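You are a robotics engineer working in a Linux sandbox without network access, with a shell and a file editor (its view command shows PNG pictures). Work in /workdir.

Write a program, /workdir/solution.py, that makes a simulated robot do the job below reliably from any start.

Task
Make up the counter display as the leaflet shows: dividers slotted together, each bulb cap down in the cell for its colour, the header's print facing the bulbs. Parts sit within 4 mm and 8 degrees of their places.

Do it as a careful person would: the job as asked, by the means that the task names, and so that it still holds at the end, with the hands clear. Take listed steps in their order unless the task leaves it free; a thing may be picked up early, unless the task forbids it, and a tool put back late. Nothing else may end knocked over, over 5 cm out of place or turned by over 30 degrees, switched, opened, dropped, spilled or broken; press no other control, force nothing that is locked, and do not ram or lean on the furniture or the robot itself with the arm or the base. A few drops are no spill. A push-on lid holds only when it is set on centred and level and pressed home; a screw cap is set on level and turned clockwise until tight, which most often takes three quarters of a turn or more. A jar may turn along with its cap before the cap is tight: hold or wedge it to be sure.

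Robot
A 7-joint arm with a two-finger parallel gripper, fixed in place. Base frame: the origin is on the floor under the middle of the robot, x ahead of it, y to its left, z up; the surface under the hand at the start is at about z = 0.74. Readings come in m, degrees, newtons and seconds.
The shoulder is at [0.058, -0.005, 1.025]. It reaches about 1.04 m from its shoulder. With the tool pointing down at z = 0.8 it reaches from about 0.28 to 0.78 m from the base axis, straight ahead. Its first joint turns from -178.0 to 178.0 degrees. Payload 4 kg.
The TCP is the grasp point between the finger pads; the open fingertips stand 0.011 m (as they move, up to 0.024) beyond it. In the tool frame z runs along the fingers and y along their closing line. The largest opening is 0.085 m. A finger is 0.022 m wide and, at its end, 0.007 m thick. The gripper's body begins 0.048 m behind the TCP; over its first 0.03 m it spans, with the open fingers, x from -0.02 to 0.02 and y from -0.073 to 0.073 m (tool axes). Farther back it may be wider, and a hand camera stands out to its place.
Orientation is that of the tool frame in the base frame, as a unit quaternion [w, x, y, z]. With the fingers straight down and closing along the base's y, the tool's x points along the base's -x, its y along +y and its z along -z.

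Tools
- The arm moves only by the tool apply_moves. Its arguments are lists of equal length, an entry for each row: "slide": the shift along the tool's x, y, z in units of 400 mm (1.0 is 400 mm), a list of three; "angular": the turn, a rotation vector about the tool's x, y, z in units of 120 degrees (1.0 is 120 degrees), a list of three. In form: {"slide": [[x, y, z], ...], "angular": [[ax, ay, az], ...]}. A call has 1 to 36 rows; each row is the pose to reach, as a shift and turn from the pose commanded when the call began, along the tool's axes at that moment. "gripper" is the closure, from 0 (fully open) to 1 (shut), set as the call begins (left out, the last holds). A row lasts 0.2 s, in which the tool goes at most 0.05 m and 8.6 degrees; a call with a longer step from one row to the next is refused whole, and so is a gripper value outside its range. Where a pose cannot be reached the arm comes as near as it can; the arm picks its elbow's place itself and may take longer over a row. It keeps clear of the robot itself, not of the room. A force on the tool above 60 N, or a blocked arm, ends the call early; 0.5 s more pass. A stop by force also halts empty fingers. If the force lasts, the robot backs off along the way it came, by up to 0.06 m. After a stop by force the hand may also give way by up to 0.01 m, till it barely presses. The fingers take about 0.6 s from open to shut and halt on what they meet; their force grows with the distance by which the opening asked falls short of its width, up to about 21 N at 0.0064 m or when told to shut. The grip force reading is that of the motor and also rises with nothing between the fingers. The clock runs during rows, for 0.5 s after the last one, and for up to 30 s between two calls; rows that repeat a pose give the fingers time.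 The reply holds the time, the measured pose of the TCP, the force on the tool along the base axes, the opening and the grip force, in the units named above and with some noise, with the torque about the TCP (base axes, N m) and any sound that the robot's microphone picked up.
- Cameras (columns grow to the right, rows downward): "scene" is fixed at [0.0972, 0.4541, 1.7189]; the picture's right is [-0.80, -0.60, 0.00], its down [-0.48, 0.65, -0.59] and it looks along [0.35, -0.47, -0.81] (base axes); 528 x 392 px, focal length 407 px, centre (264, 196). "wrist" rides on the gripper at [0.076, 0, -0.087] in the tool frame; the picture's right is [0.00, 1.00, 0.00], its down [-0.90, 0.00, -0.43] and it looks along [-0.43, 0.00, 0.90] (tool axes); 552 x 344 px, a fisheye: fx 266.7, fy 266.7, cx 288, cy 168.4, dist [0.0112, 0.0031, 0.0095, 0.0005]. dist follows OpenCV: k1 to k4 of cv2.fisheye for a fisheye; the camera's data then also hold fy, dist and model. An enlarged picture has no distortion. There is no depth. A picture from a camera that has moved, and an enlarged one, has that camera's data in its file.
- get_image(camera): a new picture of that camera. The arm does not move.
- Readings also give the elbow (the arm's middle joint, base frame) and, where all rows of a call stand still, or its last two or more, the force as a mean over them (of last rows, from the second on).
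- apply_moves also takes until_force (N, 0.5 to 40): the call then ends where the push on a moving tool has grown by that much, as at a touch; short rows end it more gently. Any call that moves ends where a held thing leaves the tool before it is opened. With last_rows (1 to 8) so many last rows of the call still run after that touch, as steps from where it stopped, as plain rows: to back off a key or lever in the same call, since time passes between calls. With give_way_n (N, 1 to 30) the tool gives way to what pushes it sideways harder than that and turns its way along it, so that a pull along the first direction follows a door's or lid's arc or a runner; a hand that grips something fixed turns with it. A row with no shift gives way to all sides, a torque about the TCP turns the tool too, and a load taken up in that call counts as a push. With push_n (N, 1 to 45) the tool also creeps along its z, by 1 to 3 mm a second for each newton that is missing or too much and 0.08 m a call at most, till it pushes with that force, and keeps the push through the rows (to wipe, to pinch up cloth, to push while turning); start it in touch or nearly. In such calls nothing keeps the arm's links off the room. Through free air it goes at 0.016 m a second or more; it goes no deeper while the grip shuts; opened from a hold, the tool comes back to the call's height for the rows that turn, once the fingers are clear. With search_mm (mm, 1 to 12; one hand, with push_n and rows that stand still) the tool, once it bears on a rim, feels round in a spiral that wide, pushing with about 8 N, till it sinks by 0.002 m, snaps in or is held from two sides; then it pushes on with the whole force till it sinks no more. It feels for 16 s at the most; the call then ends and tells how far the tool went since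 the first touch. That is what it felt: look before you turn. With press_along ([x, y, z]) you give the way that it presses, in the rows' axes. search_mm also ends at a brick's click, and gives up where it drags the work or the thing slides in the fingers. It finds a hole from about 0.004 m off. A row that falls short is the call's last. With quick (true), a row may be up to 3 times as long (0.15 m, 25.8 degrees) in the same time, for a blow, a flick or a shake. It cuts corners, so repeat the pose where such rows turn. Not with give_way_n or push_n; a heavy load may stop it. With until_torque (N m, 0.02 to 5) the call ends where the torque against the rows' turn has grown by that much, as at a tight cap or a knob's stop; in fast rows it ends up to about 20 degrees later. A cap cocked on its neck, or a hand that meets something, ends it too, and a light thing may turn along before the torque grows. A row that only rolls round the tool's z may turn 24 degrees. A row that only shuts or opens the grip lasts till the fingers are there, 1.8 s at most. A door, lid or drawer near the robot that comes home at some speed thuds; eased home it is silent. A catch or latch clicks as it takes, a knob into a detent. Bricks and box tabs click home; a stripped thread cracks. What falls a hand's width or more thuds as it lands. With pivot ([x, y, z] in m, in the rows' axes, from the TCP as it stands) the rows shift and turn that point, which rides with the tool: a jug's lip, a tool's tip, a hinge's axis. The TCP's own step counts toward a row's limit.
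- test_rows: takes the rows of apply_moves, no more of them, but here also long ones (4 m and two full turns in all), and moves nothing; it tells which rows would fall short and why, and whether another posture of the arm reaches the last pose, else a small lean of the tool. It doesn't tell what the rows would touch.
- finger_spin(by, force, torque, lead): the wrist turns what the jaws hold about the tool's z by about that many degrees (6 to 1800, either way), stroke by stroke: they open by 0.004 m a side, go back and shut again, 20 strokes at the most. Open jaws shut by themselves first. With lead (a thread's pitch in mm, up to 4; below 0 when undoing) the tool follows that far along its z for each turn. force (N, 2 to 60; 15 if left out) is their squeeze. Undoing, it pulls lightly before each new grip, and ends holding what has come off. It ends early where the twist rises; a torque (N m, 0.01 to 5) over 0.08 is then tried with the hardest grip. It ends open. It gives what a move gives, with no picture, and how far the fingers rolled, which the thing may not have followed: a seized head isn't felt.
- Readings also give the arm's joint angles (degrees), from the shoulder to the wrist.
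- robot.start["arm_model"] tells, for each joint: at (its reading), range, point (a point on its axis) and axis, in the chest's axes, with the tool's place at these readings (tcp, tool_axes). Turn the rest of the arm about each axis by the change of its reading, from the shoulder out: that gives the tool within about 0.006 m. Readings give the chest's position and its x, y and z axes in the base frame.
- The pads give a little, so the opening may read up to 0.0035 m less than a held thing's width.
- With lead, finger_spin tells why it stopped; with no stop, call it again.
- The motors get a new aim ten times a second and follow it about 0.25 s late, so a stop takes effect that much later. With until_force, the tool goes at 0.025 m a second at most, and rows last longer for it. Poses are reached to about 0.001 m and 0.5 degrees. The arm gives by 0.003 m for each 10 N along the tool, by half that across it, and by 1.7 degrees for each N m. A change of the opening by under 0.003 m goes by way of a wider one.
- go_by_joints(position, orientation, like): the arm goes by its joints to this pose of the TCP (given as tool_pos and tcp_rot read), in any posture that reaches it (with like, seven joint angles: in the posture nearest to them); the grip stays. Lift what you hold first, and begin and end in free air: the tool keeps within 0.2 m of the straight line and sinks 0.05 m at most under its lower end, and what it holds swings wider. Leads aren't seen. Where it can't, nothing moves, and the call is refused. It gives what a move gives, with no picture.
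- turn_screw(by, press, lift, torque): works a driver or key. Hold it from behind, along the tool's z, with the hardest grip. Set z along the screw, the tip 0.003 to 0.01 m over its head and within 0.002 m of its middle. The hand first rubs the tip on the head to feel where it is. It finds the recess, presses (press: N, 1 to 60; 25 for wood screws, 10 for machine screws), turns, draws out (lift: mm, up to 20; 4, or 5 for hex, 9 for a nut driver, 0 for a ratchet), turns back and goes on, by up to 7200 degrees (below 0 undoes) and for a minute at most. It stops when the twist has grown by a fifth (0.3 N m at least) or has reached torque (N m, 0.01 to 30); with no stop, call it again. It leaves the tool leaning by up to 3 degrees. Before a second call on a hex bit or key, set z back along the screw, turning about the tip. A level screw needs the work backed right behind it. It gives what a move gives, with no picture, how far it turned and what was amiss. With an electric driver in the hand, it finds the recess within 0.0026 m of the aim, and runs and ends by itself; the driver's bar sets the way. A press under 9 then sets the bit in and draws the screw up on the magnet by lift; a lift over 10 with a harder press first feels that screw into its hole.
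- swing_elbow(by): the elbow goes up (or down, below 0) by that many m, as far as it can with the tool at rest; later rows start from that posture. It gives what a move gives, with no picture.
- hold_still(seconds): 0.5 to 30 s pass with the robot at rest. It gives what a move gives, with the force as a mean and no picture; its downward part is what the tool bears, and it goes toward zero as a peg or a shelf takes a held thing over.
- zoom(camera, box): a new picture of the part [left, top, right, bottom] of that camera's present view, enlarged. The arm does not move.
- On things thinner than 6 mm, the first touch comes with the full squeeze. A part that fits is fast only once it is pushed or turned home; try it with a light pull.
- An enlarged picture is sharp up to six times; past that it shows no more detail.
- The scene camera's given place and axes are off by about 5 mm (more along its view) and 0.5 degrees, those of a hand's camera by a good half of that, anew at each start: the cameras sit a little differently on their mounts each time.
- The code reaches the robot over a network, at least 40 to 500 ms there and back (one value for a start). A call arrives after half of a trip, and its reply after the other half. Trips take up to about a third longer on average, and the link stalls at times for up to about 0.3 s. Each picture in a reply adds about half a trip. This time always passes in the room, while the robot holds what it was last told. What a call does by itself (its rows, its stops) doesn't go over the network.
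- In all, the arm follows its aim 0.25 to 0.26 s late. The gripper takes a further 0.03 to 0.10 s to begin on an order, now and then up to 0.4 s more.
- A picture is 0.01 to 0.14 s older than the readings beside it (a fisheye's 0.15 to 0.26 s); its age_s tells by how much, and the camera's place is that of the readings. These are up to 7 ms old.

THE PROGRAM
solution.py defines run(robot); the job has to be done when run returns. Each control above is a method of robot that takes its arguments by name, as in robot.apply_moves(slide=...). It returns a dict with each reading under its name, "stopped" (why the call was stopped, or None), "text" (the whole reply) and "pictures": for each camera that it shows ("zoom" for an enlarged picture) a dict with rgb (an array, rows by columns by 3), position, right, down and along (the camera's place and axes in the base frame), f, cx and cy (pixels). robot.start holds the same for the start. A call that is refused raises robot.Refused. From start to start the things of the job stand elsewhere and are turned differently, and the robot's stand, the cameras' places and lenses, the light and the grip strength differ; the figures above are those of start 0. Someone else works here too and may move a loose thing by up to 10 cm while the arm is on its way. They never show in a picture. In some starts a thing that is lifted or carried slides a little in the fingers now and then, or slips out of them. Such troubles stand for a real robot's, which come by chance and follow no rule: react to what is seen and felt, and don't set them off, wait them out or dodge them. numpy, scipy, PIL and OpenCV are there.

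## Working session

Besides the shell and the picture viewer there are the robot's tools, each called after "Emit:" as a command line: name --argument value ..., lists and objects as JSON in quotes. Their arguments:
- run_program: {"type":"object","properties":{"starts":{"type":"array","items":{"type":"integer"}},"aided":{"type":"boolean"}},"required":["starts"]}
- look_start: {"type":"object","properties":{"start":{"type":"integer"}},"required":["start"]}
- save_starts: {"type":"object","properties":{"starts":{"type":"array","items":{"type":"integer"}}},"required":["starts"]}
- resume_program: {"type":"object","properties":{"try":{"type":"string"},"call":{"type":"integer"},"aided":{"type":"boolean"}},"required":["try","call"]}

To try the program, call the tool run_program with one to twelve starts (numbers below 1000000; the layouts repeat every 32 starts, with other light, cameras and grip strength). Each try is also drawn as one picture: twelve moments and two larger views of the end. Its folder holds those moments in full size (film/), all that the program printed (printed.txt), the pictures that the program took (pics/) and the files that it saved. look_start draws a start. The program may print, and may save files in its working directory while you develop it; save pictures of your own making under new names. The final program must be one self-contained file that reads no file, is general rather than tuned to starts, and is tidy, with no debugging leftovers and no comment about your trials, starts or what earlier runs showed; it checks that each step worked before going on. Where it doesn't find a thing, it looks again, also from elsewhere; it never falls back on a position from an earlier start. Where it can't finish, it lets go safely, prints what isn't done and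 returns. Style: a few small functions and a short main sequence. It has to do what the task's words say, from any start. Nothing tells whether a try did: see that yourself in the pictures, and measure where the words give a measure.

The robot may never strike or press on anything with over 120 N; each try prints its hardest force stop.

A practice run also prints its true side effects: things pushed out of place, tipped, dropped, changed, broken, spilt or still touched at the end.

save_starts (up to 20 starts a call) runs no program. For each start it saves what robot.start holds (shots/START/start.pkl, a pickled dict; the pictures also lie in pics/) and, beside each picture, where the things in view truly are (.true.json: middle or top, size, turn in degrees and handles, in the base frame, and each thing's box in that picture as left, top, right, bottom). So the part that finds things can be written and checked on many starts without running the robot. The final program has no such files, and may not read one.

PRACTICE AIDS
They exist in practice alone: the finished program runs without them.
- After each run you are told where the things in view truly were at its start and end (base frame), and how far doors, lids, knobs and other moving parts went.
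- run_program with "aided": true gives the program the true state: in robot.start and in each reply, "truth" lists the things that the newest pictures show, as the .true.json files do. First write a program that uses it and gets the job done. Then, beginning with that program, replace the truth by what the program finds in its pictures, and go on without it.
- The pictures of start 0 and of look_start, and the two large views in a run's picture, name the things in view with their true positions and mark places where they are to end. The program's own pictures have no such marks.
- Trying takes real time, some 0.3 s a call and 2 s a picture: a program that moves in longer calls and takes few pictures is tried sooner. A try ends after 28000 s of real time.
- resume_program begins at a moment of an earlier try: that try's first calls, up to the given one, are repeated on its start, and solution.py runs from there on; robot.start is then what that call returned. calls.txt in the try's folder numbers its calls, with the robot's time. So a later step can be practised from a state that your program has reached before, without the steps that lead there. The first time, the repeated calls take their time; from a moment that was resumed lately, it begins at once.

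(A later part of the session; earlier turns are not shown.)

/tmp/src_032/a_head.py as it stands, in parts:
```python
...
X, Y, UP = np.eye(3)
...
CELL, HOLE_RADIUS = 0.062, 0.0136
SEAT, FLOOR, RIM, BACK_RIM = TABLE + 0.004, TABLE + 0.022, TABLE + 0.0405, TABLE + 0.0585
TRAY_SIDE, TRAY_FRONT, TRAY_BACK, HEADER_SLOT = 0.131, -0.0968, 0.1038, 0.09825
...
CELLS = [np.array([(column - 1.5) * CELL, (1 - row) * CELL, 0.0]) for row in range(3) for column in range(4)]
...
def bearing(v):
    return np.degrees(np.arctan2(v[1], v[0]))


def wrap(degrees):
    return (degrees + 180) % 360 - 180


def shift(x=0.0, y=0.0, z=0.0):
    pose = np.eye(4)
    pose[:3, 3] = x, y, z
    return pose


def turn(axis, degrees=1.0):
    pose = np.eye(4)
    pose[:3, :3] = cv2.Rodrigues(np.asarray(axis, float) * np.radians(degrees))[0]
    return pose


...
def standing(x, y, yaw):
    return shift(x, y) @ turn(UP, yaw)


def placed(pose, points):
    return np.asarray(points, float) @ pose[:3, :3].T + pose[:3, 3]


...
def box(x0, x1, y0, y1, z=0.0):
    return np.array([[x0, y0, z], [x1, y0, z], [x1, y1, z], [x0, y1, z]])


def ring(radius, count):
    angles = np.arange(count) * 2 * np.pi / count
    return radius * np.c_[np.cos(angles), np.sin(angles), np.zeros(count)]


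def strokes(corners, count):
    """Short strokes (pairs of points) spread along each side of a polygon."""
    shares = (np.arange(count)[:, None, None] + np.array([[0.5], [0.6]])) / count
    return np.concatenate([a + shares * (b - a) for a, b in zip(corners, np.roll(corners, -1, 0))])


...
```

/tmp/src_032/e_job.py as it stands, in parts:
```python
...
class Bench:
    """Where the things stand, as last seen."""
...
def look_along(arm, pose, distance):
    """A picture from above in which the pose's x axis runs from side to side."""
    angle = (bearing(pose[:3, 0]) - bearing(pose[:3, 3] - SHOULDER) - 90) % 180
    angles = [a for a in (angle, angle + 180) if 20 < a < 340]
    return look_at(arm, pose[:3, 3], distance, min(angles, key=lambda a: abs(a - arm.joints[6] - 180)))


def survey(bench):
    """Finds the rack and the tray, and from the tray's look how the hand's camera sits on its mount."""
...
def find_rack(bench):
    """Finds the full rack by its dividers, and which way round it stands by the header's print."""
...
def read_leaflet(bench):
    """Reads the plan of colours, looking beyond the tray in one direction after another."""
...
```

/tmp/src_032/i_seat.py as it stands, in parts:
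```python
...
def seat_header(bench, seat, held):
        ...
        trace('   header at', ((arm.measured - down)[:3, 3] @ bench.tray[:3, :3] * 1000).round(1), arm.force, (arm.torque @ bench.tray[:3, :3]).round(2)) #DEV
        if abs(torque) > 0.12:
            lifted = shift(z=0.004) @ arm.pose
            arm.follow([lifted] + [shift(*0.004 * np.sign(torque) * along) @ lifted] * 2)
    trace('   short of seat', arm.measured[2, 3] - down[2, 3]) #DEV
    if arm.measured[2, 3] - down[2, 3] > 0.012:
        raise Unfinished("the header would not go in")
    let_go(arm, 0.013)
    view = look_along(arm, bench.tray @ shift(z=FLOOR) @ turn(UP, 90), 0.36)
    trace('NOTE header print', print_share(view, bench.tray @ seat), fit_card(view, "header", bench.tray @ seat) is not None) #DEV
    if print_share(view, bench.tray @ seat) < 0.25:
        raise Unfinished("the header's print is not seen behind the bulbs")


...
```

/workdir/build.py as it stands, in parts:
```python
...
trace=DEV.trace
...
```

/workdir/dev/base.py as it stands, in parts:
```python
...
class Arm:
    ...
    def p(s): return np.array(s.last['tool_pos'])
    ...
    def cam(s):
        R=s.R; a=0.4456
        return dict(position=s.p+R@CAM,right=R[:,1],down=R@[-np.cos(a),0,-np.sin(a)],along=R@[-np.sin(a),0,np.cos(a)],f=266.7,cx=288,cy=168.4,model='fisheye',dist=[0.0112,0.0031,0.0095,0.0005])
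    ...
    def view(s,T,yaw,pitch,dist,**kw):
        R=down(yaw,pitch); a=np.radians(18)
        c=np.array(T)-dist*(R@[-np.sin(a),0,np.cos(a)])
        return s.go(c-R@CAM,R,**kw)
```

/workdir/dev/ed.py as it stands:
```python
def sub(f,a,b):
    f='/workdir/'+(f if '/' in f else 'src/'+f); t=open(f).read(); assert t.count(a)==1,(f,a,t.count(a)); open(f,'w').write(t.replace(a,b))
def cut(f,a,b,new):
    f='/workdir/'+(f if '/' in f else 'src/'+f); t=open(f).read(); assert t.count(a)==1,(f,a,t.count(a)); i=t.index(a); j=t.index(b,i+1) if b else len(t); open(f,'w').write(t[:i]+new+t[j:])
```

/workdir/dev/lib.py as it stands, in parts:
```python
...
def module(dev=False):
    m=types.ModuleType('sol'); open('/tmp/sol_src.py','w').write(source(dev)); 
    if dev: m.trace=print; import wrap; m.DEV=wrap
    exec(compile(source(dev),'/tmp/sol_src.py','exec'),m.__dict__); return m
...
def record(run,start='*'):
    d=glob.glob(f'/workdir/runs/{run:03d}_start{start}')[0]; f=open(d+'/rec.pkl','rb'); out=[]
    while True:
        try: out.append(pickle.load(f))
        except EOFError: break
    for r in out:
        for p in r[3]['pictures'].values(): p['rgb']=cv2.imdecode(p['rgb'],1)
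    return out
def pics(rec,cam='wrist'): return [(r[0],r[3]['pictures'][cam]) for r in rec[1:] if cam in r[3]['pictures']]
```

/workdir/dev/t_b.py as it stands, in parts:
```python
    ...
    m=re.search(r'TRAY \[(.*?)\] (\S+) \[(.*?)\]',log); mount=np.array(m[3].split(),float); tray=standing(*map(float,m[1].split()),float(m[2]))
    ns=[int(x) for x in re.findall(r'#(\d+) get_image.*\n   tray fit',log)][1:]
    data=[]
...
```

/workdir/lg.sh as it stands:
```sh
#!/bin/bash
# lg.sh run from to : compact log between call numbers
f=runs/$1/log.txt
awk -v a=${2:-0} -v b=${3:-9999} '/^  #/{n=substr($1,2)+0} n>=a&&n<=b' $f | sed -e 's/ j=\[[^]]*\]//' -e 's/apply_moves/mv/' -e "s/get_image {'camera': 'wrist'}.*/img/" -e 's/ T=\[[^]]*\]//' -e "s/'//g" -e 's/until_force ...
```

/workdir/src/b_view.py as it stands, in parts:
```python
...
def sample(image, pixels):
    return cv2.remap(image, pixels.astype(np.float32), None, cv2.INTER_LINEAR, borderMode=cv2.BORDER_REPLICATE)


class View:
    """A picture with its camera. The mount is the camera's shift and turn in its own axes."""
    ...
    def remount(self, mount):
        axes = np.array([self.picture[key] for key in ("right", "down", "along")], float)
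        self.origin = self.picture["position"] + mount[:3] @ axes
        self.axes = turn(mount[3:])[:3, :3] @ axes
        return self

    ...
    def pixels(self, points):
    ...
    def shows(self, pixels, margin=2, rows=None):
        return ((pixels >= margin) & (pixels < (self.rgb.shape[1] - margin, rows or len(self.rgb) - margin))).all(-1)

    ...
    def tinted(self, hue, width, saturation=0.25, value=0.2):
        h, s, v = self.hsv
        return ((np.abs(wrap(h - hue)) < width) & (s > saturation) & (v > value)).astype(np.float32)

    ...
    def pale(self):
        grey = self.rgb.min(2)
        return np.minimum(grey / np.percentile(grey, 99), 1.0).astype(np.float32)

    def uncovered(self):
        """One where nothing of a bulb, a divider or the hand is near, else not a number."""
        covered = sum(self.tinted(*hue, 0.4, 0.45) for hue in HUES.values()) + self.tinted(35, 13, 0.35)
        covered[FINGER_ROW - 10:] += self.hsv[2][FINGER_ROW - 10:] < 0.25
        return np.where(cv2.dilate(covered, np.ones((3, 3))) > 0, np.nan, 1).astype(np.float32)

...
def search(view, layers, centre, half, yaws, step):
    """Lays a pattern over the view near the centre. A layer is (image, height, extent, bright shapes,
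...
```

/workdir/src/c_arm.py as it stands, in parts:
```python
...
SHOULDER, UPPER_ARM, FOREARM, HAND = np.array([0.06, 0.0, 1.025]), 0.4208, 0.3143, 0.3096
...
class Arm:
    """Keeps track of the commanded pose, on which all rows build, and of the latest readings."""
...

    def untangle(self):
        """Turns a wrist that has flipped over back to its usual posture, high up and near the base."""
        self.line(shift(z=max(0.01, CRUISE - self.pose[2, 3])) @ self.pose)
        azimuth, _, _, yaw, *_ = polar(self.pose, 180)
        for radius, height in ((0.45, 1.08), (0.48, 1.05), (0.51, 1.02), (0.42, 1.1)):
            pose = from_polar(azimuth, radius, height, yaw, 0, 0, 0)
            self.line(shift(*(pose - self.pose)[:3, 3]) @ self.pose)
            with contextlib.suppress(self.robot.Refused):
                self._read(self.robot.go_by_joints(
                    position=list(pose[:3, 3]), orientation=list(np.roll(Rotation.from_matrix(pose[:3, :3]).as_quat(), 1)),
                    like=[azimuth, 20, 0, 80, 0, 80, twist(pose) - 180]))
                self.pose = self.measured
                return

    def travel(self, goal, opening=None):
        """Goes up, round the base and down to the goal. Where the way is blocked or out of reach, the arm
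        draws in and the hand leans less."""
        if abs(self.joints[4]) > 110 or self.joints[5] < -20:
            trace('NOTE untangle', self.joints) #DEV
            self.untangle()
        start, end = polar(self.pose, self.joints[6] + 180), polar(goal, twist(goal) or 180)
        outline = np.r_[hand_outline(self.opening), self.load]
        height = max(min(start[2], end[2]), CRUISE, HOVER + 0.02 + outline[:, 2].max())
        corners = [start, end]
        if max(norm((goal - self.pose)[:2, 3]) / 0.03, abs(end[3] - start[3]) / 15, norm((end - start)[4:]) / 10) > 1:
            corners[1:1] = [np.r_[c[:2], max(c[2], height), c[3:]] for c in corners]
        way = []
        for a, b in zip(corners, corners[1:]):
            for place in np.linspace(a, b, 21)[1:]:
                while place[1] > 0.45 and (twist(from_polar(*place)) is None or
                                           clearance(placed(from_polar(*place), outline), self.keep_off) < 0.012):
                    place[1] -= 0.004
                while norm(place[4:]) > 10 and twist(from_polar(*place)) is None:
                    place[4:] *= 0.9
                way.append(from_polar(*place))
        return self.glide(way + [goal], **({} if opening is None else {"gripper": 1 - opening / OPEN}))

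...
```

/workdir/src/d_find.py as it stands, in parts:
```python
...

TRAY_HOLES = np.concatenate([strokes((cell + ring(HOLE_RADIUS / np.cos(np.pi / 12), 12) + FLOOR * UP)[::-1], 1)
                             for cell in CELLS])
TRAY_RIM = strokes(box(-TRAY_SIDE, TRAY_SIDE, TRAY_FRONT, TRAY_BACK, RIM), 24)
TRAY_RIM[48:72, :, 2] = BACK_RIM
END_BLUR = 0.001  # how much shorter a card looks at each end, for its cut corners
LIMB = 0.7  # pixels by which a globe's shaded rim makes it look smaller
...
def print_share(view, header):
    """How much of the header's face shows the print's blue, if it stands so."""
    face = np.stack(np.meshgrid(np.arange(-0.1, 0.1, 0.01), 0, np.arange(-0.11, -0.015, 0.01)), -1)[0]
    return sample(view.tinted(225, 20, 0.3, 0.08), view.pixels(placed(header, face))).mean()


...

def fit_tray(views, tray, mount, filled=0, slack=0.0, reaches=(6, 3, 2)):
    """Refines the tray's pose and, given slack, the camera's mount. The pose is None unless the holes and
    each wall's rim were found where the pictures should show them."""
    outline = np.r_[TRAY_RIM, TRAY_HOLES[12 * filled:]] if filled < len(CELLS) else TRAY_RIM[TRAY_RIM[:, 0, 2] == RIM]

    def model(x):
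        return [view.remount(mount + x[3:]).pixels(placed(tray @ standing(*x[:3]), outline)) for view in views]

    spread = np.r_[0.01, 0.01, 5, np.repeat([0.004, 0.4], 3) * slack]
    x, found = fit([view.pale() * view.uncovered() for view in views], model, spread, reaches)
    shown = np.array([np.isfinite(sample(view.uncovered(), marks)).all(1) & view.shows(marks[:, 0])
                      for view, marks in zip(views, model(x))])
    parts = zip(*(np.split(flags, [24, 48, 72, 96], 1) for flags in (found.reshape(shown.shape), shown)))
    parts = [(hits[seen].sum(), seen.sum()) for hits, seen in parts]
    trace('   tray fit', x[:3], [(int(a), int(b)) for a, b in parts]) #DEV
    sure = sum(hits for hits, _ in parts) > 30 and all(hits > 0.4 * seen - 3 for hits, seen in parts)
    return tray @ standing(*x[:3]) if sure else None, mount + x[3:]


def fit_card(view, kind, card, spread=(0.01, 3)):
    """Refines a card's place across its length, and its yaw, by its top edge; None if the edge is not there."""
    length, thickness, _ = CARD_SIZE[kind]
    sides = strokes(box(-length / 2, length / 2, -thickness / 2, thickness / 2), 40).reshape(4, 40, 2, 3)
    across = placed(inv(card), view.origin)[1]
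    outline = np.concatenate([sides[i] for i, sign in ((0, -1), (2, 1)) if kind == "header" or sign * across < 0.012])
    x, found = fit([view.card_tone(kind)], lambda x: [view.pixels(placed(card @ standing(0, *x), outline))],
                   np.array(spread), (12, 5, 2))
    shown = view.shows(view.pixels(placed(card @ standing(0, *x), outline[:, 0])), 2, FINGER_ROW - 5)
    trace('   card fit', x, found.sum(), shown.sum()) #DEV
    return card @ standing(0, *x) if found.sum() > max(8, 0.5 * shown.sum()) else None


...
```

View /workdir/v/a.png

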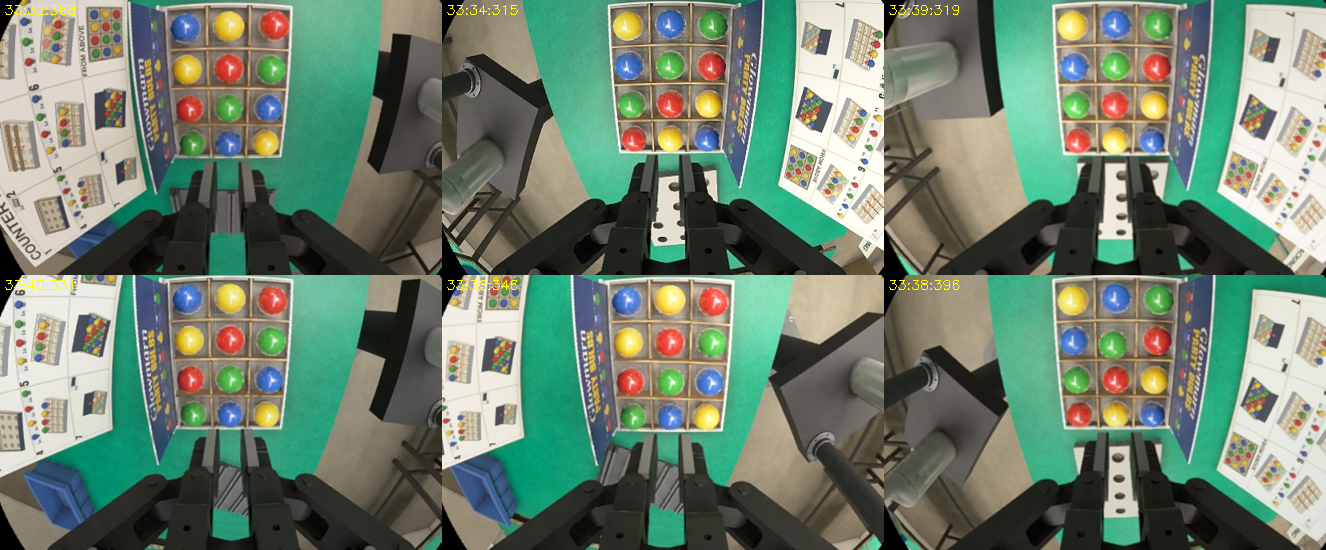

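```bash
cd /workdir; ./lg.sh 033_start32 262 276 230 | grep -v "globe\|img"; echo; ./lg.sh 033_start36 300 346 200 | grep -v "globe\|img\|header at"
```

```text
   cap 76 0.7897 True 0.0 0.0 1.0
   cap 50 0.7897 True 0.0 0.09 1.0
GRIP (15, 0, 135) 0.26508462201170224
  #263 mv {gripper: 0.247, rows: 8} t=608.5 p=[0.3292, -0.2529, 0.8642] F=[-0.3, -0.4, 0.2] w=0.0647 g=0.0  
   low look miss [ 0.2 -0.2  0.1] z 0.79
   TRUE bulb err mm [-0.9  0.2  0. ] tilt 0 yaw -65.0
  #265 mv {uf: 4.0, rows: 13} t=612.5 p=[0.3279, -0.2515, 0.8038] F=[-0.1, 0.4, -0.4] w=0.0647 g=0.1  
  #266 mv {gripper: 1.0, rows: 1} t=614.4 p=[0.3276, -0.2512, 0.8041] F=[-0.5, 0.6, -0.6] w=0.0449 g=43.7  
  #267 mv {rows: 6} t=616.5 p=[0.3276, -0.2519, 0.8343] F=[0.5, -0.3, -0.4] w=0.0449 g=42.7  
  #268 mv {rows: 13} t=620.0 p=[0.4859, -0.0938, 0.8912] F=[0.9, 0.7, -0.2] w=0.0449 g=42.8  
   tray fit [0.0024 0.     0.0095] [(24, 24), (21, 24), (16, 16), (2, 2), (3, 12)]
   held [ 0.     -0.     -0.0003] tray [0.0024 0.    ]
   TRUE held bulb moved in hand mm (tool axes) [ 1.4  1.2 -0.1] left after look [ 1.4  1.2 -0.5] tilt 0
  #270 mv {uf: 4.0, rows: 13} t=624.0 p=[0.4848, -0.0983, 0.8299] F=[0.4, 0.5, -0.2] w=0.0449 g=43.0  
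  #271 mv {rows: 2} t=625.3 p=[0.4837, -0.0976, 0.8299] F=[-0.2, 0.6, 0.4] w=0.0449 g=43.3  
  #272 mv {rows: 2} t=626.5 p=[0.483, -0.0969, 0.8299] F=[-0.1, 0.3, 0.4] w=0.0449 g=41.8  
  #273 mv {uf: 5.0, rows: 9} t=629.0 p=[0.4844, -0.0967, 0.8126] F=[0.3, -0.8, 0.9] w=0.0449 g=41.3 stopped in row 9: force; the commanded pose now lies on the rows line, as far along as the tool got stopped in row 9: the force on
   short of seat 0.0041046851223008884
  #274 mv {gripper: 0.412, rows: 1} t=630.3 p=[0.483, -0.0968, 0.8127] F=[-1.2, 0.0, 0.2] w=0.0501 g=0.0  
  #275 mv {rows: 5} t=632.1 p=[0.4838, -0.0969, 0.8628] F=[0.8, 0.3, 0.3] w=0.0501 g=0.1  
   seated miss [5.6 6.8 5.1]

   seated miss [-0.   0.1 -0.1]
  #301 mv {rows: 16} t=625.3 p=[0.1862, 0.6647, 0.9764] F=[0.0, 0.4, 0.6] w=0.0499 g=0.1  
   card fit [-0.0073  0.0048] 36 34
   end -1 False -1.0 0.88378507 0.24450990557670593
   TRUE card err mm [ 1.2  5.4 -0. ] yaw 0.0 tilt 3
GRIP ((-2.7755575615628914e-17), 180, 0, 0, 0) 0.7779461466980804
  #303 mv {gripper: 0.776, rows: 18} t=629.9 p=[0.1969, 0.6377, 0.9726] F=[0.4, -0.4, -0.5] w=0.0193 g=0.1  
  #304 mv {gripper: 0.776, rows: 10} t=632.6 p=[0.2004, 0.6274, 0.9532] F=[-0.5, 0.0, 0.2] w=0.0193 g=0.1  
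   card fit [ 0.0001 -0.1297] 30 38
   TRUE card err mm [ 1.2  5.3 -0. ] yaw 0.2 tilt 3
  #306 mv {uf: 4.0, rows: 10} t=635.5 p=[0.2009, 0.6272, 0.9091] F=[0.7, -0.2, 0.8] w=0.0193 g=0.0  
  #307 mv {gripper: 1.0, rows: 1} t=636.6 p=[0.202, 0.6277, 0.9089] F=[1.5, 0.8, -0.6] w=0.0035 g=19.4  
  #308 mv {rows: 7} t=638.9 p=[0.2018, 0.6277, 0.9392] F=[-0.1, 0.4, 0.6] w=0.0 g=18.8 stopped in row 7: the held thing left the tool stopped in row 7: the held thing left the tool; the commanded pose
NOTE card slipped
  #309 mv {gripper: 0.776, rows: 1} t=640.0 p=[0.2018, 0.6277, 0.9391] F=[0.1, 1.0, -0.9] w=0.0185 g=0.0  
  #310 mv {rows: 5} t=641.6 p=[0.2016, 0.6275, 0.9892] F=[-0.4, 0.3, 0.2] w=0.0185 g=0.0  
  #311 mv {rows: 6} t=643.5 p=[0.1259, 0.7214, 0.9833] F=[-0.2, 0.1, 0.8] w=0.0185 g=0.0  
   card fit [0.0046 3.5101] 12 32
  #313 mv {rows: 7} t=645.9 p=[0.2294, 0.5931, 0.9791] F=[0.2, 0.2, 0.2] w=0.0185 g=0.0  
   card fit [ 0.0114 -5.509 ] 8 34
  #315 mv {rows: 6} t=648.2 p=[0.1606, 0.6142, 1.0859] F=[-0.1, 0.1, 0.4] w=0.0185 g=0.1  
   rack [0.5, 0.18, 0.14] 0.018734746794815408
  #317 mv {rows: 7} t=650.9 p=[0.1249, 0.7324, 0.9843] F=[-0.7, -0.1, 0.9] w=0.0185 g=0.0  
   card fit [0.0003 0.1061] 28 32
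   end -1 False -15.0 0.87482977 0.11232568323612219
   TRUE card err mm [ 2.9  0.5 -0. ] yaw 0.1 tilt 0
GRIP ((-2.7755575615628914e-17), 180, 0, 0, 0) 0.7717040564530143
  #319 mv {gripper: 0.776, rows: 7} t=653.2 p=[0.2063, 0.6349, 0.9523] F=[-0.2, -0.1, 0.8] w=0.0185 g=0.0  
   card fit [ 0.0003 -0.0764] 40 38
   TRUE card err mm [ 2.9  0.2 -0. ] yaw 0.1 tilt 0
  #321 mv {uf: 4.0, rows: 9} t=656.0 p=[0.2086, 0.635, 0.9081] F=[0.2, 0.1, -0.2] w=0.0185 g=0.1  
  #322 mv {gripper: 1.0, rows: 1} t=657.0 p=[0.2094, 0.6349, 0.9089] F=[0.1, 0.3, 2.3] w=0.0023 g=18.0  
  #323 mv {rows: 7} t=659.1 p=[0.2093, 0.6352, 0.9378] F=[-0.5, 0.0, -0.7] w=0.0023 g=18.1  
  #324 mv {rows: 11} t=662.0 p=[0.3928, 0.4431, 0.9896] F=[-0.4, -0.2, 0.4] w=0.0023 g=18.9  
   tray fit [-0.0004 -0.0008  0.0281] [(17, 17), (22, 22), (11, 12), (0, 0), (0, 0)]
   held None tray [-0.0004 -0.0008]
   TRUE held header moved in hand mm (tool axes) [ 2.2 -0.1  0.3] left after look None tilt 0
  #326 mv {uf: 2.0, rows: 8} t=664.6 p=[0.3868, 0.439, 0.9523] F=[-0.4, -0.8, -0.7] w=0.0023 g=18.4  
  #327 mv {rows: 7} t=666.7 p=[0.3915, 0.4453, 0.9523] F=[0.3, -0.8, 0.1] w=0.0023 g=19.1  
  #328 mv {rows: 2} t=667.8 p=[0.3916, 0.4452, 0.95] F=[-1.0, 0.4, -0.3] w=0.0023 g=18.4  
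  #329 mv {rows: 2} t=668.9 p=[0.3923, 0.4452, 0.9474] F=[-0.1, 1.1, -0.4] w=0.0023 g=18.8  
  #330 mv {rows: 2} t=669.9 p=[0.392, 0.4453, 0.9454] F=[-0.3, 0.4, 0.2] w=0.0023 g=18.4  
  #331 mv {rows: 2} t=671.0 p=[0.392, 0.4457, 0.9442] F=[0.4, -0.3, -0.5] w=0.0023 g=19.2  
  #332 mv {rows: 2} t=672.1 p=[0.3918, 0.4456, 0.9424] F=[0.5, 0.3, 0.0] w=0.0023 g=18.2  
  #333 mv {rows: 2} t=673.2 p=[0.3918, 0.4458, 0.9398] F=[-0.1, -0.5, -0.9] w=0.0023 g=18.3  
  #334 mv {rows: 2} t=674.3 p=[0.3917, 0.4457, 0.9384] F=[0.2, -0.4, -0.6] w=0.0023 g=18.8  
  #335 mv {rows: 2} t=675.3 p=[0.3917, 0.4457, 0.9367] F=[0.1, -0.5, -0.2] w=0.0023 g=18.8  
  #336 mv {rows: 2} t=676.4 p=[0.3917, 0.4457, 0.9342] F=[-0.2, 0.5, -0.3] w=0.0023 g=18.7  
  #337 mv {rows: 2} t=677.5 p=[0.3917, 0.4457, 0.9321] F=[0.0, -0.7, -0.2] w=0.0023 g=18.4  
  #338 mv {rows: 2} t=678.6 p=[0.3913, 0.4455, 0.9301] F=[-0.6, -0.5, 0.2] w=0.0023 g=18.4  
  #339 mv {rows: 2} t=679.7 p=[0.3915, 0.4451, 0.9278] F=[0.4, 0.3, -1.0] w=0.0023 g=18.6  
  #340 mv {rows: 2} t=680.8 p=[0.3913, 0.4452, 0.9257] F=[-0.5, -0.2, 0.4] w=0.0023 g=18.1  
  #341 mv {rows: 2} t=681.9 p=[0.3911, 0.4453, 0.9237] F=[0.7, 0.5, -1.1] w=0.0023 g=18.1  
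  #342 mv {uf: 4.0, rows: 5} t=683.7 p=[0.392, 0.4457, 0.9048] F=[-0.3, -0.3, 0.2] w=0.0023 g=18.3 stopped in row 5: force; the commanded pose now lies on the rows line, as far along as the tool got s
   short of seat 0.0005517769781875348
  #343 mv {gripper: 0.847, rows: 1} t=685.0 p=[0.392, 0.4457, 0.9047] F=[-0.6, -0.5, -0.1] w=0.0126 g=0.0  
  #344 mv {rows: 5} t=686.7 p=[0.3913, 0.4462, 0.9546] F=[-0.1, 0.2, 0.7] w=0.0126 g=0.1  
  #345 mv {rows: 6} t=688.6 p=[0.3287, 0.365, 1.0275] F=[-0.2, 0.1, -0.4] w=0.0126 g=0.0  
   card fit [ 0.0038 -0.1537] 64 62
NOTE header print 0.16317382 True
```

```bash
cd /workdir/dev; cat lib.py; cat x_flip.py
```

```text
import sys,glob,json,types,time,pickle,re,os
sys.path.insert(0,'/workdir/dev')
import numpy as np, cv2
from base import load
from reach import truth
def source(dev=False):
    t=''.join(open(f).read() for f in sorted(glob.glob('/workdir/src/[a-z]_*.py')))
    if not dev: return ''.join(l for l in t.splitlines(True) if '#DEV' not in l)
    return t
def module(dev=False):
    m=types.ModuleType('sol'); open('/tmp/sol_src.py','w').write(source(dev)); 
    if dev: m.trace=print; import wrap; m.DEV=wrap
    exec(compile(source(dev),'/tmp/sol_src.py','exec'),m.__dict__); return m
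def shots(): return sorted(int(x.split('/')[-1]) for x in glob.glob('/workdir/shots/*'))
def record(run,start='*'):
    d=glob.glob(f'/workdir/runs/{run:03d}_start{start}')[0]; f=open(d+'/rec.pkl','rb'); out=[]
    while True:
        try: out.append(pickle.load(f))
        except EOFError: break
    for r in out:
        for p in r[3]['pictures'].values(): p['rgb']=cv2.imdecode(p['rgb'],1)
    return out
def pics(rec,cam='wrist'): return [(r[0],r[3]['pictures'][cam]) for r in rec[1:] if cam in r[3]['pictures']]


def run(robot):
    arm = Arm(robot)
    def go(pose, like):
        try:
            r = robot.go_by_joints(position=list(pose[:3, 3]), orientation=list(np.roll(Rotation.from_matrix(pose[:3, :3]).as_quat(), 1)), like=like)
            arm._read(r); arm.pose = arm.measured
            return True
        except robot.Refused as e:
            return False
    for tw, sign in ((255, -1), (140, -1), (320, 1), (60, 1), (200, -1)):
        ok = False
        for r, z in ((0.42, 1.1), (0.5, 1.0), (0.46, 1.05), (0.38, 1.05)):
            pose = from_polar(30, r, z, 30 + tw, 0, 0, 0)
            arm.travel(pose)
            if go(pose, [30, 30, 0, 70, sign * 160, -80, wrap(tw)]) and arm.joints[5] < 0:
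                ok = True; break
        print('flipped', ok, r, z, np.round(arm.joints))
        if not ok: continue
        arm.line(from_polar(30, 0.58, 0.9, 30 + tw, 0, 0, 0)); arm.line(from_polar(30, 0.45, 1.08, 30 + tw, 0, 0, 0))
        print('  at', np.round(arm.joints)); n = 0
        for t2, r, z in itertools.product((tw, 180, 90, 270), (0.45, 0.55, 0.35), (1.08, 1.0, 1.16)):
            pose = from_polar(30, r, z, 30 + t2, 0, 0, 0); n += 1
            if twist(pose) is not None and go(pose, [30, 30, 0, 70, 0, 80, t2 - 180]):
                print('  unflip', n, t2, r, z, np.round(arm.joints))
                if arm.joints[5] > 0: break
        else: print('  failed'); break
```

```bash
cd /workdir/dev; cat > t_print.py <<'E'
from lib import *
m=module(); ims=[]
for s,n in ((32,368),(39,319),(34,315)):
    rec=record(33,s); p=dict(pics(rec))[n]; L=open(f'../runs/033_start{s}/log.txt').read()
    mount=np.array(re.search(r'TRAY .*\[(.*?)\]\n',L)[1].split(),float)
    t=[t for r in rec if r[0]==n for t in r[3]['truth'] if 'tray' in t['name']][0]
    tray=m.standing(*t['centre'][:2],t['yaw'])@m.shift(0,-0.0039)
    v=m.View(p,mount); header=tray@m.shift(0,m.HEADER_SLOT,m.SEAT+0.15)
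    print(m.print_share(v,header))
    face = np.stack(np.meshgrid(np.arange(-0.1, 0.1, 0.01), 0, np.arange(-0.11, -0.015, 0.01)), -1)[0]
    px=v.pixels(m.placed(header,face)); print([np.percentile(m.sample(c,px),[10,25,50,75,90]).round(2) for c in v.hsv])
    im=cv2.resize(p['rgb'],None,fx=2,fy=2,interpolation=cv2.INTER_CUBIC)
    for q in px.reshape(-1,2): cv2.circle(im,tuple(int(x) for x in q*2+1),1,(255,0,0),-1)
    c=int(px[...,0].mean()*2); ims.append(im[:520,c-150:c+150])
cv2.imwrite('../v/a.png',np.hstack(ims)[...,::-1])
E
python t_print.py
```

```text
0.15920898
[array([ 43.56, 212.27, 236.79, 258.32, 277.31]), array([0.09, 0.12, 0.19, 0.35, 0.48]), array([0.33, 0.35, 0.38, 0.44, 0.59])]
0.10882324
[array([ 44.27, 139.15, 233.98, 255.75, 270.26]), array([0.08, 0.1 , 0.17, 0.31, 0.46]), array([0.43, 0.46, 0.51, 0.58, 0.72])]
0.11722168
[array([ 43.89, 163.8 , 231.36, 252.15, 265.51]), array([0.06, 0.09, 0.18, 0.31, 0.43]), array([0.4 , 0.43, 0.47, 0.54, 0.69])]
```

View /workdir/v/a.png

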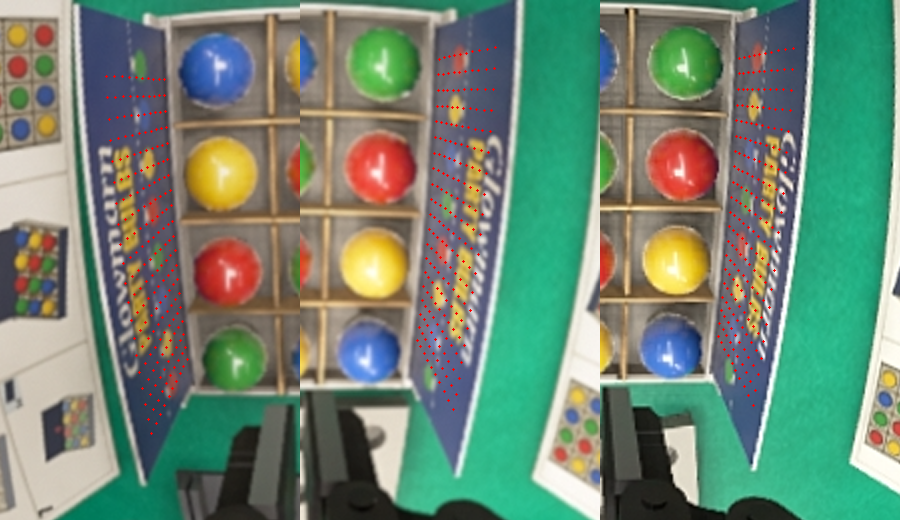

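```bash
cd /workdir/dev; cat > t_print.py <<'E'
from lib import *
m=module()
def share(v,header,hue,w,sat,x=0.115,z1=-0.004):
    face = np.stack(np.meshgrid(np.arange(-x, x+.001, 0.01), 0, np.arange(z1, -0.11, -0.01)), -1)[0]
    return round(float(m.sample(v.tinted(hue,w,sat,0.08),v.pixels(m.placed(header,face))).mean()),2)
opts=[(225,20,.3),(230,25,.2),(235,30,.15)]
for s in range(32,41):
    rec=record(33,s); P=dict(pics(rec)); L=open(f'../runs/033_start{s}/log.txt').read()
    mount=np.array(re.search(r'TRAY .*\[(.*?)\]\n',L)[1].split(),float)
    n=int(re.findall(r'#(\d+) get_image',L[:L.index('NOTE header print')])[-1])
    t=[t for r in rec if r[0]==n for t in r[3]['truth'] if 'tray' in t['name']][0]
    tray=m.standing(*t['centre'][:2],t['yaw'])@m.shift(0,-0.0039)
    v=m.View(P[n],mount); header=tray@m.shift(0,m.HEADER_SLOT,m.SEAT+0.15)
    a=[share(v,header,*o) for o in opts]
    n0=int(re.findall(r'#(\d+) get_image',L[:L.index('NOTE header print')])[-6]); 
    n=int(re.findall(r'#(\d+) get_image',L[:L.index('RACK')])[-1]); g=re.search(r'RACK \S+ \S+ \[(.*?)\] (\S+)',L)
    rack=m.standing(*np.array(g[1].split(),float),float(g[2])); v=m.View(P[n],mount); h=m.shift(0,0.125,m.RACK_FOOT+0.15)
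    print(s,'end',a,'rack',[share(v,rack@h,*o) for o in opts],'flipped',[share(v,rack@m.turn(m.UP,180)@h,*o) for o in opts])
E
python t_print.py; cat > t_tray.py <<'E'
from lib import *
m=module(True); s,n=32,269
rec=record(33,s); p=dict(pics(rec))[n]; L=open(f'../runs/033_start{s}/log.txt').read()
mount=np.array(re.search(r'TRAY .*\[(.*?)\]\n',L)[1].split(),float)
t=[t for r in rec if r[0]==n for t in r[3]['truth'] if 'tray' in t['name']][0]; print(t)
tray=m.standing(*t['centre'][:2],t['yaw'])@m.shift(0,-0.0039)
v=m.View(p,mount); f,_=m.fit_tray([v],tray,mount,11)
im=cv2.resize(p['rgb'],None,fx=2.5,fy=2.5,interpolation=cv2.INTER_CUBIC)
for T,c in ((tray,(255,0,0)),(f,(0,0,255))):
  for q in v.pixels(m.placed(T,np.r_[m.TRAY_RIM,m.TRAY_HOLES[132:]][:,0])): cv2.circle(im,tuple(int(x) for x in (q+.5)*2.5),1,c,-1)
cv2.imwrite('../v/a.png',im[...,::-1])
E
python t_tray.py
```

```text
32 end [0.25, 0.37, 0.49] rack [0.6, 0.63, 0.65] flipped [0.0, 0.0, 0.0]
33 end [0.3, 0.41, 0.52] rack [0.56, 0.59, 0.61] flipped [0.0, 0.0, 0.0]
34 end [0.19, 0.32, 0.42] rack [0.63, 0.65, 0.67] flipped [0.0, 0.0, 0.0]
35 end [0.18, 0.29, 0.36] rack [0.44, 0.49, 0.51] flipped [0.0, 0.0, 0.0]
36 end [0.28, 0.38, 0.47] rack [0.48, 0.55, 0.57] flipped [0.0, 0.0, 0.0]
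37 end [0.24, 0.36, 0.49] rack [0.53, 0.57, 0.59] flipped [0.0, 0.0, 0.0]
38 end [0.26, 0.37, 0.46] rack [0.58, 0.6, 0.61] flipped [0.0, 0.0, 0.0]
39 end [0.23, 0.36, 0.44] rack [0.55, 0.59, 0.6] flipped [0.0, 0.0, 0.0]
40 end [0.32, 0.46, 0.55] rack [0.45, 0.53, 0.56] flipped [0.0, 0.0, 0.0]
{'name': 'display tray', 'centre': [0.551, -0.004, 0.769], 'size': [0.262, 0.201, 0.058], 'yaw': -91.0, 'tilt': 0, 'foot_top_z': [0.74, 0.798]}
   tray fit [0.0018 0.0009 0.5101] [(24, 24), (21, 24), (16, 16), (2, 2), (3, 12)]
```

View /workdir/v/a.png

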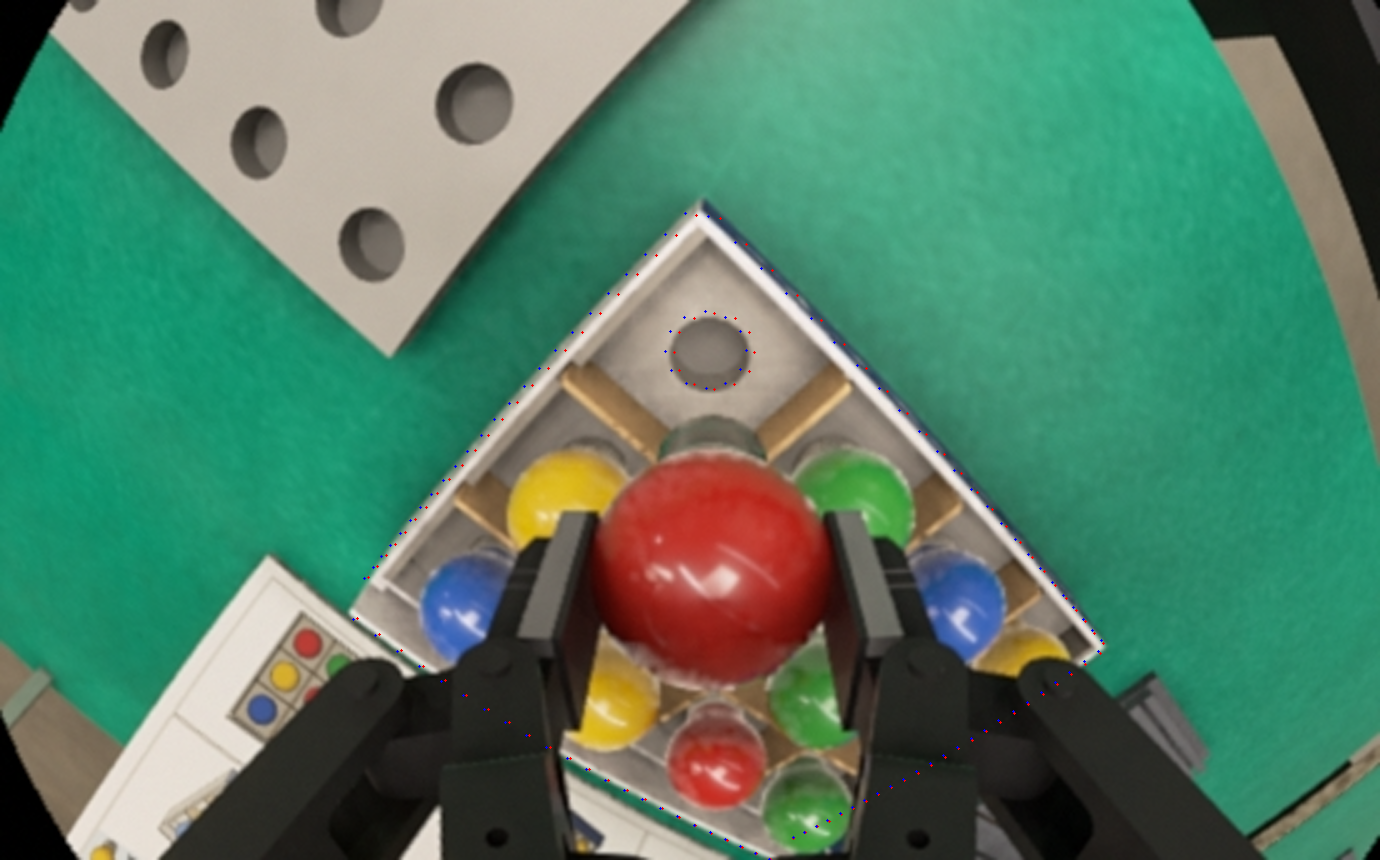

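```bash
cd /workdir/dev; cat > t_tray.py <<'E'
from lib import *
m=module(); np.set_printoptions(precision=1,suppress=True,linewidth=200)
def fit(view,tray,filled,mode):
    rim=m.TRAY_RIM.copy().reshape(4,24,2,3); cam=m.placed(m.inv(tray),view.origin)
    beyond=[False,cam[0]>m.TRAY_SIDE,cam[1]>m.TRAY_BACK,cam[0]<-m.TRAY_SIDE]
    if mode=='foot': rim[beyond,...,2]=m.TABLE
    if mode=='drop': rim=rim[~np.array(beyond)]
    outline=np.r_[rim.reshape(-1,2,3),m.TRAY_HOLES[12*filled:]]; spread=np.r_[.01,.01,5]
    if mode=='hole': outline=m.TRAY_HOLES[12*filled:12*filled+12]; spread=np.r_[.01,.01,0]
    x,found=m.fit([view.pale()*view.uncovered()],lambda x:[view.pixels(m.placed(tray@m.standing(*x),outline))],spread,(6,3,2))
    return tray@m.standing(*x),found.sum(),beyond
R=[]
for run,starts in ((33,range(32,41)),(27,[22,23,25,26,27,28,29,30,31])):
  for s in starts:
    rec=record(run,s); P=dict(pics(rec)); L=open(f'../runs/{run:03d}_start{s}/log.txt').read()
    mount=np.array(re.search(r'TRAY .*\[(.*?)\]\n',L)[1].split(),float); filled=0; tr={r[0]:r[3].get('truth') for r in rec}
    for l in L.split('\n'):
        g=re.match(r'  #(\d+)',l)
        if g: n=int(g[1])
        if 'seated miss' in l:
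            g=re.search(r'\[(.*)\]',l)
            if g and np.linalg.norm(np.array(g[1].split(),float))<3.5: filled+=1
        if 'TRUE held bulb' in l and filled<12:
            t=[t for t in tr[n] if 'tray' in t['name']][0]; tray=m.standing(*t['centre'][:2],t['yaw'])@m.shift(0,-0.0039)
            v=m.View(P[n],mount); c=m.CELLS[filled]; h,k,b=fit(v,tray,filled,'hole')
            if k<8: R.append([filled,any(b),np.nan,np.nan,np.nan]); continue
            R.append([filled,any(b)]+[np.linalg.norm(m.placed(fit(v,tray,filled,o)[0],c)-m.placed(h,c))*1000 for o in ('now','foot','drop')])
R=np.array(R,float); print(len(R),'beyond',R[:,1].sum(),'nohole',np.isnan(R[:,2]).sum())
for b in (0,1): print(b,np.nanpercentile(R[R[:,1]==b][:,2:],[50,90,100],axis=0).T)
print(R[(np.nanmax(np.nan_to_num(R[:,2:]),1)>0.8)])
E
python t_tray.py
```

```text
172 beyond 71.0 nohole 7
0 [[0.3 0.5 0.6]
 [0.3 0.5 0.6]
 [0.3 0.5 0.6]]
1 [[0.2 0.5 2.3]
 [0.3 0.6 3.1]
 [0.2 0.4 0.7]]
[[11.   1.   2.2  0.2  0.2]
 [11.   1.   2.3  0.3  0.3]
 [ 8.   1.   0.1  3.1  0.1]
 [ 8.   1.   0.2  0.8  0.1]
 [ 7.   1.   0.1  3.1  0.1]
 [11.   1.   0.3  2.7  0.2]]
```

```bash
cd /workdir; python - <<'E'
import sys; sys.path.insert(0,'/workdir/dev')
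from ed import *
cut('d_find.py','TRAY_HOLES = np.concatenate','END_BLUR','''TRAY_OUTLINE = np.concatenate([strokes(box(-TRAY_SIDE, TRAY_SIDE, TRAY_FRONT, TRAY_BACK, RIM), 24)] + [
    strokes((cell + ring(HOLE_RADIUS / np.cos(np.pi / 12), 12) + FLOOR * UP)[::-1], 1) for cell in CELLS])
TRAY_OUTLINE[48:72, :, 2] = BACK_RIM
OUTLINE_PART = np.repeat(range(5), [24, 24, 24, 24, 12 * len(CELLS)])  # front, right, back and left rim, holes
''')
cut('d_find.py','def fit_tray','def fit_card','''def clear_strokes(view, tray, filled):
    """The strokes of the tray's outline to go by: not the holes of filled cells, nor the rim of a pale wall
    that is seen from outside."""
    x, y, _ = placed(inv(tray), view.origin)
    walls = [True, x < TRAY_SIDE, y < TRAY_BACK and filled < len(CELLS), x > -TRAY_SIDE]
    return np.r_[np.repeat(walls, 24), np.repeat(np.arange(len(CELLS)) >= filled, 12)]


def fit_tray(views, tray, mount, filled=0, slack=0.0, reaches=(6, 3, 2)):
    """Refines the tray's pose and, given slack, the camera's mount. The pose is None unless the holes and
    each wall's rim were found where the pictures should show them."""
    chosen = [clear_strokes(view, tray, filled) for view in views]

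    def model(x):
        outline = placed(tray @ standing(*x[:3]), TRAY_OUTLINE)
        return [view.remount(mount + x[3:]).pixels(outline[some]) for view, some in zip(views, chosen)]

    spread = np.r_[0.01, 0.01, 5, np.repeat([0.004, 0.4], 3) * slack]
    x, found = fit([view.pale() * view.uncovered() for view in views], model, spread, reaches)
    shown = np.concatenate([np.isfinite(sample(view.uncovered(), marks)).all(1) & view.shows(marks[:, 0])
                            for view, marks in zip(views, model(x))])
    parts = np.concatenate([OUTLINE_PART[some] for some in chosen])
    hits, seen = np.bincount(parts, found & shown), np.bincount(parts, shown)
    trace('   tray fit', x[:3], hits, seen) #DEV
    sure = hits.sum() > 30 and (hits > 0.4 * seen - 3).all()
    return tray @ standing(*x[:3]) if sure else None, mount + x[3:]


''')
sub('d_find.py','''np.arange(-0.1, 0.1, 0.01), 0, np.arange(-0.11, -0.015, 0.01)), -1)[0]
    return sample(view.tinted(225, 20, 0.3, 0.08)''','''np.arange(-0.115, 0.12, 0.01), 0, np.arange(-0.104, 0, 0.01)), -1)[0]
    return sample(view.tinted(235, 30, 0.15, 0.08)''')
sub('i_seat.py','look_along(arm, bench.tray @ shift(z=FLOOR) @ turn(UP, 90), 0.36)','look_along(arm, bench.tray @ shift(0, -CELL, FLOOR) @ turn(UP, 90), 0.36)')
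sub('i_seat.py','bench.tray @ seat) < 0.25','bench.tray @ seat) < 0.2')
sub('c_arm.py','''        if abs(self.joints[4]) > 110 or self.joints[5] < -20:
''','''        if self.tangled():
''')
sub('c_arm.py','''    def untangle(self):
        """Turns a wrist that has flipped over back to its usual posture, high up and near the base."""
''','''    def tangled(self):
        """Whether the shoulder or the wrist is flipped over, so that its joints would soon meet their stops."""
        swivel = wrap(self.joints[0] - bearing(self.pose[:3, 3] - SHOULDER))
        return abs(swivel) > 90 or abs(self.joints[4]) > 110 or self.joints[5] < -20

    def untangle(self):
        """Brings the arm back to its usual posture, high up and near the base."""
''')
E
cat > dev/x_start.py <<'E'


def run(robot):
    bench = Bench(Arm(robot)); arm = bench.arm
    print(arm.joints, arm.tangled())
    survey(bench); print(arm.joints); read_leaflet(bench); find_rack(bench); print(arm.joints)
E
grep -n "TRAY_RIM\|TRAY_HOLES" src/*.py; python build.py dev/x_start.py
```

```text
1445 lines
```

Emit:
run_program --starts '[41,105]' --aided true

```text
start 41: the program ran to its end; ended at 61 s after 19 calls; force stops 0; side effects: none; picture: runs/035_start41/film.png
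truly, at the start (base frame, m): display tray middle [0.381, 0.354, 0.769], turned -42.0 degrees; long divider middle [0.229, 0.642, 0.761], turned -46.0 degrees; long divider middle [0.259, 0.672, 0.761], turned -46.0 degrees; short divider middle [0.139, 0.554, 0.761], turned -46.0 degrees; short divider middle [0.169, 0.584, 0.761], turned -46.0 degrees; short divider middle [0.199, 0.613, 0.761], turned -46.0 degrees; header card middle [0.288, 0.699, 0.823], turned -46.0 degrees; yellow party bulb middle [0.651, 0.358, 0.776], turned -81.0 degrees; blue party bulb middle [0.555, -0.022, 0.776], turned -137.0 degrees; green party bulb middle [0.629, -0.099, 0.776], turned 12.0 degrees; red party bulb middle [0.671, -0.033, 0.776], turned 61.0 degrees; blue party bulb middle [0.609, 0.134, 0.78], turned -45.0 degrees; green party bulb middle [0.708, 0.192, 0.776], turned 122.0 degrees; red party bulb middle [0.357, 0.155, 0.776], turned -168.0 degrees; yellow party bulb middle [0.498, 0.496, 0.776], turned 98.0 degrees; green party bulb middle [0.736, 0.042, 0.776], turned 179.0 degrees
truly, at the end (base frame, m): display tray middle [0.381, 0.354, 0.769], turned -42.0 degrees; long divider middle [0.229, 0.642, 0.761], turned -46.0 degrees; long divider middle [0.259, 0.672, 0.761], turned -46.0 degrees; short divider middle [0.139, 0.554, 0.761], turned -46.0 degrees; short divider middle [0.169, 0.584, 0.761], turned -46.0 degrees; short divider middle [0.199, 0.613, 0.761], turned -46.0 degrees; header card middle [0.288, 0.699, 0.823], turned -46.0 degrees; blue party bulb middle [0.555, -0.022, 0.776], turned -137.0 degrees; green party bulb middle [0.629, -0.099, 0.776], turned 12.0 degrees; red party bulb middle [0.671, -0.033, 0.776], turned 61.0 degrees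; blue party bulb middle [0.609, 0.134, 0.78], turned -45.0 degrees; red party bulb middle [0.357, 0.155, 0.776], turned -168.0 degrees; yellow party bulb middle [0.498, 0.496, 0.776], turned 98.0 degrees; green party bulb middle [0.736, 0.042, 0.776], turned 179.0 degrees; yellow party bulb middle [0.476, 0.058, 0.776], turned 61.0 degrees; blue party bulb middle [0.29, 0.224, 0.776], turned 104.0 degrees
[125.3, -51.3, 75.3, 94.7, 49.7, 98.4, 131.7] True
[38.3, 8.5, -13.4, 118.8, 5.8, 33.0, -142.9]
[77.3, 54.2, -11.1, 23.3, 9.3, 102.8, -152.5]
calls 19 real s 39

start 105: the program ran to its end; ended at 60 s after 19 calls; force stops 0; side effects: none; picture: runs/035_start105/film.png
truly, at the start (base frame, m): display tray middle [0.381, 0.354, 0.769], turned -42.0 degrees; long divider middle [0.229, 0.642, 0.761], turned -46.0 degrees; long divider middle [0.259, 0.672, 0.761], turned -46.0 degrees; short divider middle [0.139, 0.554, 0.761], turned -46.0 degrees; short divider middle [0.169, 0.584, 0.761], turned -46.0 degrees; short divider middle [0.199, 0.613, 0.761], turned -46.0 degrees; header card middle [0.288, 0.699, 0.823], turned -46.0 degrees; yellow party bulb middle [0.651, 0.358, 0.776], turned -81.0 degrees; blue party bulb middle [0.555, -0.022, 0.776], turned -137.0 degrees; green party bulb middle [0.629, -0.099, 0.776], turned 12.0 degrees; red party bulb middle [0.671, -0.033, 0.776], turned 61.0 degrees; blue party bulb middle [0.609, 0.134, 0.78], turned -45.0 degrees; green party bulb middle [0.708, 0.192, 0.776], turned 122.0 degrees; red party bulb middle [0.357, 0.155, 0.776], turned -168.0 degrees; yellow party bulb middle [0.498, 0.496, 0.776], turned 98.0 degrees; green party bulb middle [0.736, 0.042, 0.776],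 turned 179.0 degrees
truly, at the end (base frame, m): display tray middle [0.381, 0.354, 0.769], turned -42.0 degrees; long divider middle [0.229, 0.642, 0.761], turned -46.0 degrees; long divider middle [0.259, 0.672, 0.761], turned -46.0 degrees; short divider middle [0.139, 0.554, 0.761], turned -46.0 degrees; short divider middle [0.169, 0.584, 0.761], turned -46.0 degrees; short divider middle [0.199, 0.613, 0.761], turned -46.0 degrees; header card middle [0.288, 0.699, 0.823], turned -46.0 degrees; yellow party bulb middle [0.651, 0.358, 0.776], turned -81.0 degrees; blue party bulb middle [0.609, 0.134, 0.78], turned -45.0 degrees; green party bulb middle [0.708, 0.192, 0.776], turned 122.0 degrees; red party bulb middle [0.357, 0.155, 0.776], turned -168.0 degrees; yellow party bulb middle [0.498, 0.496, 0.776], turned 98.0 degrees; green party bulb middle [0.736, 0.042, 0.776], turned 179.0 degrees; blue party bulb middle [0.29, 0.224, 0.776], turned 104.0 degrees; divider stand middle [0.214, 0.628, 0.755], turned -46.0 degrees
[126.6, -52.2, 74.0, 94.3, 50.4, 99.9, 130.1] True
[39.9, 8.3, -11.9, 118.6, 5.3, 33.5, -142.2]
[74.4, 50.1, -12.1, 31.9, 9.4, 98.5, -153.7]
calls 19 real s 38
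```

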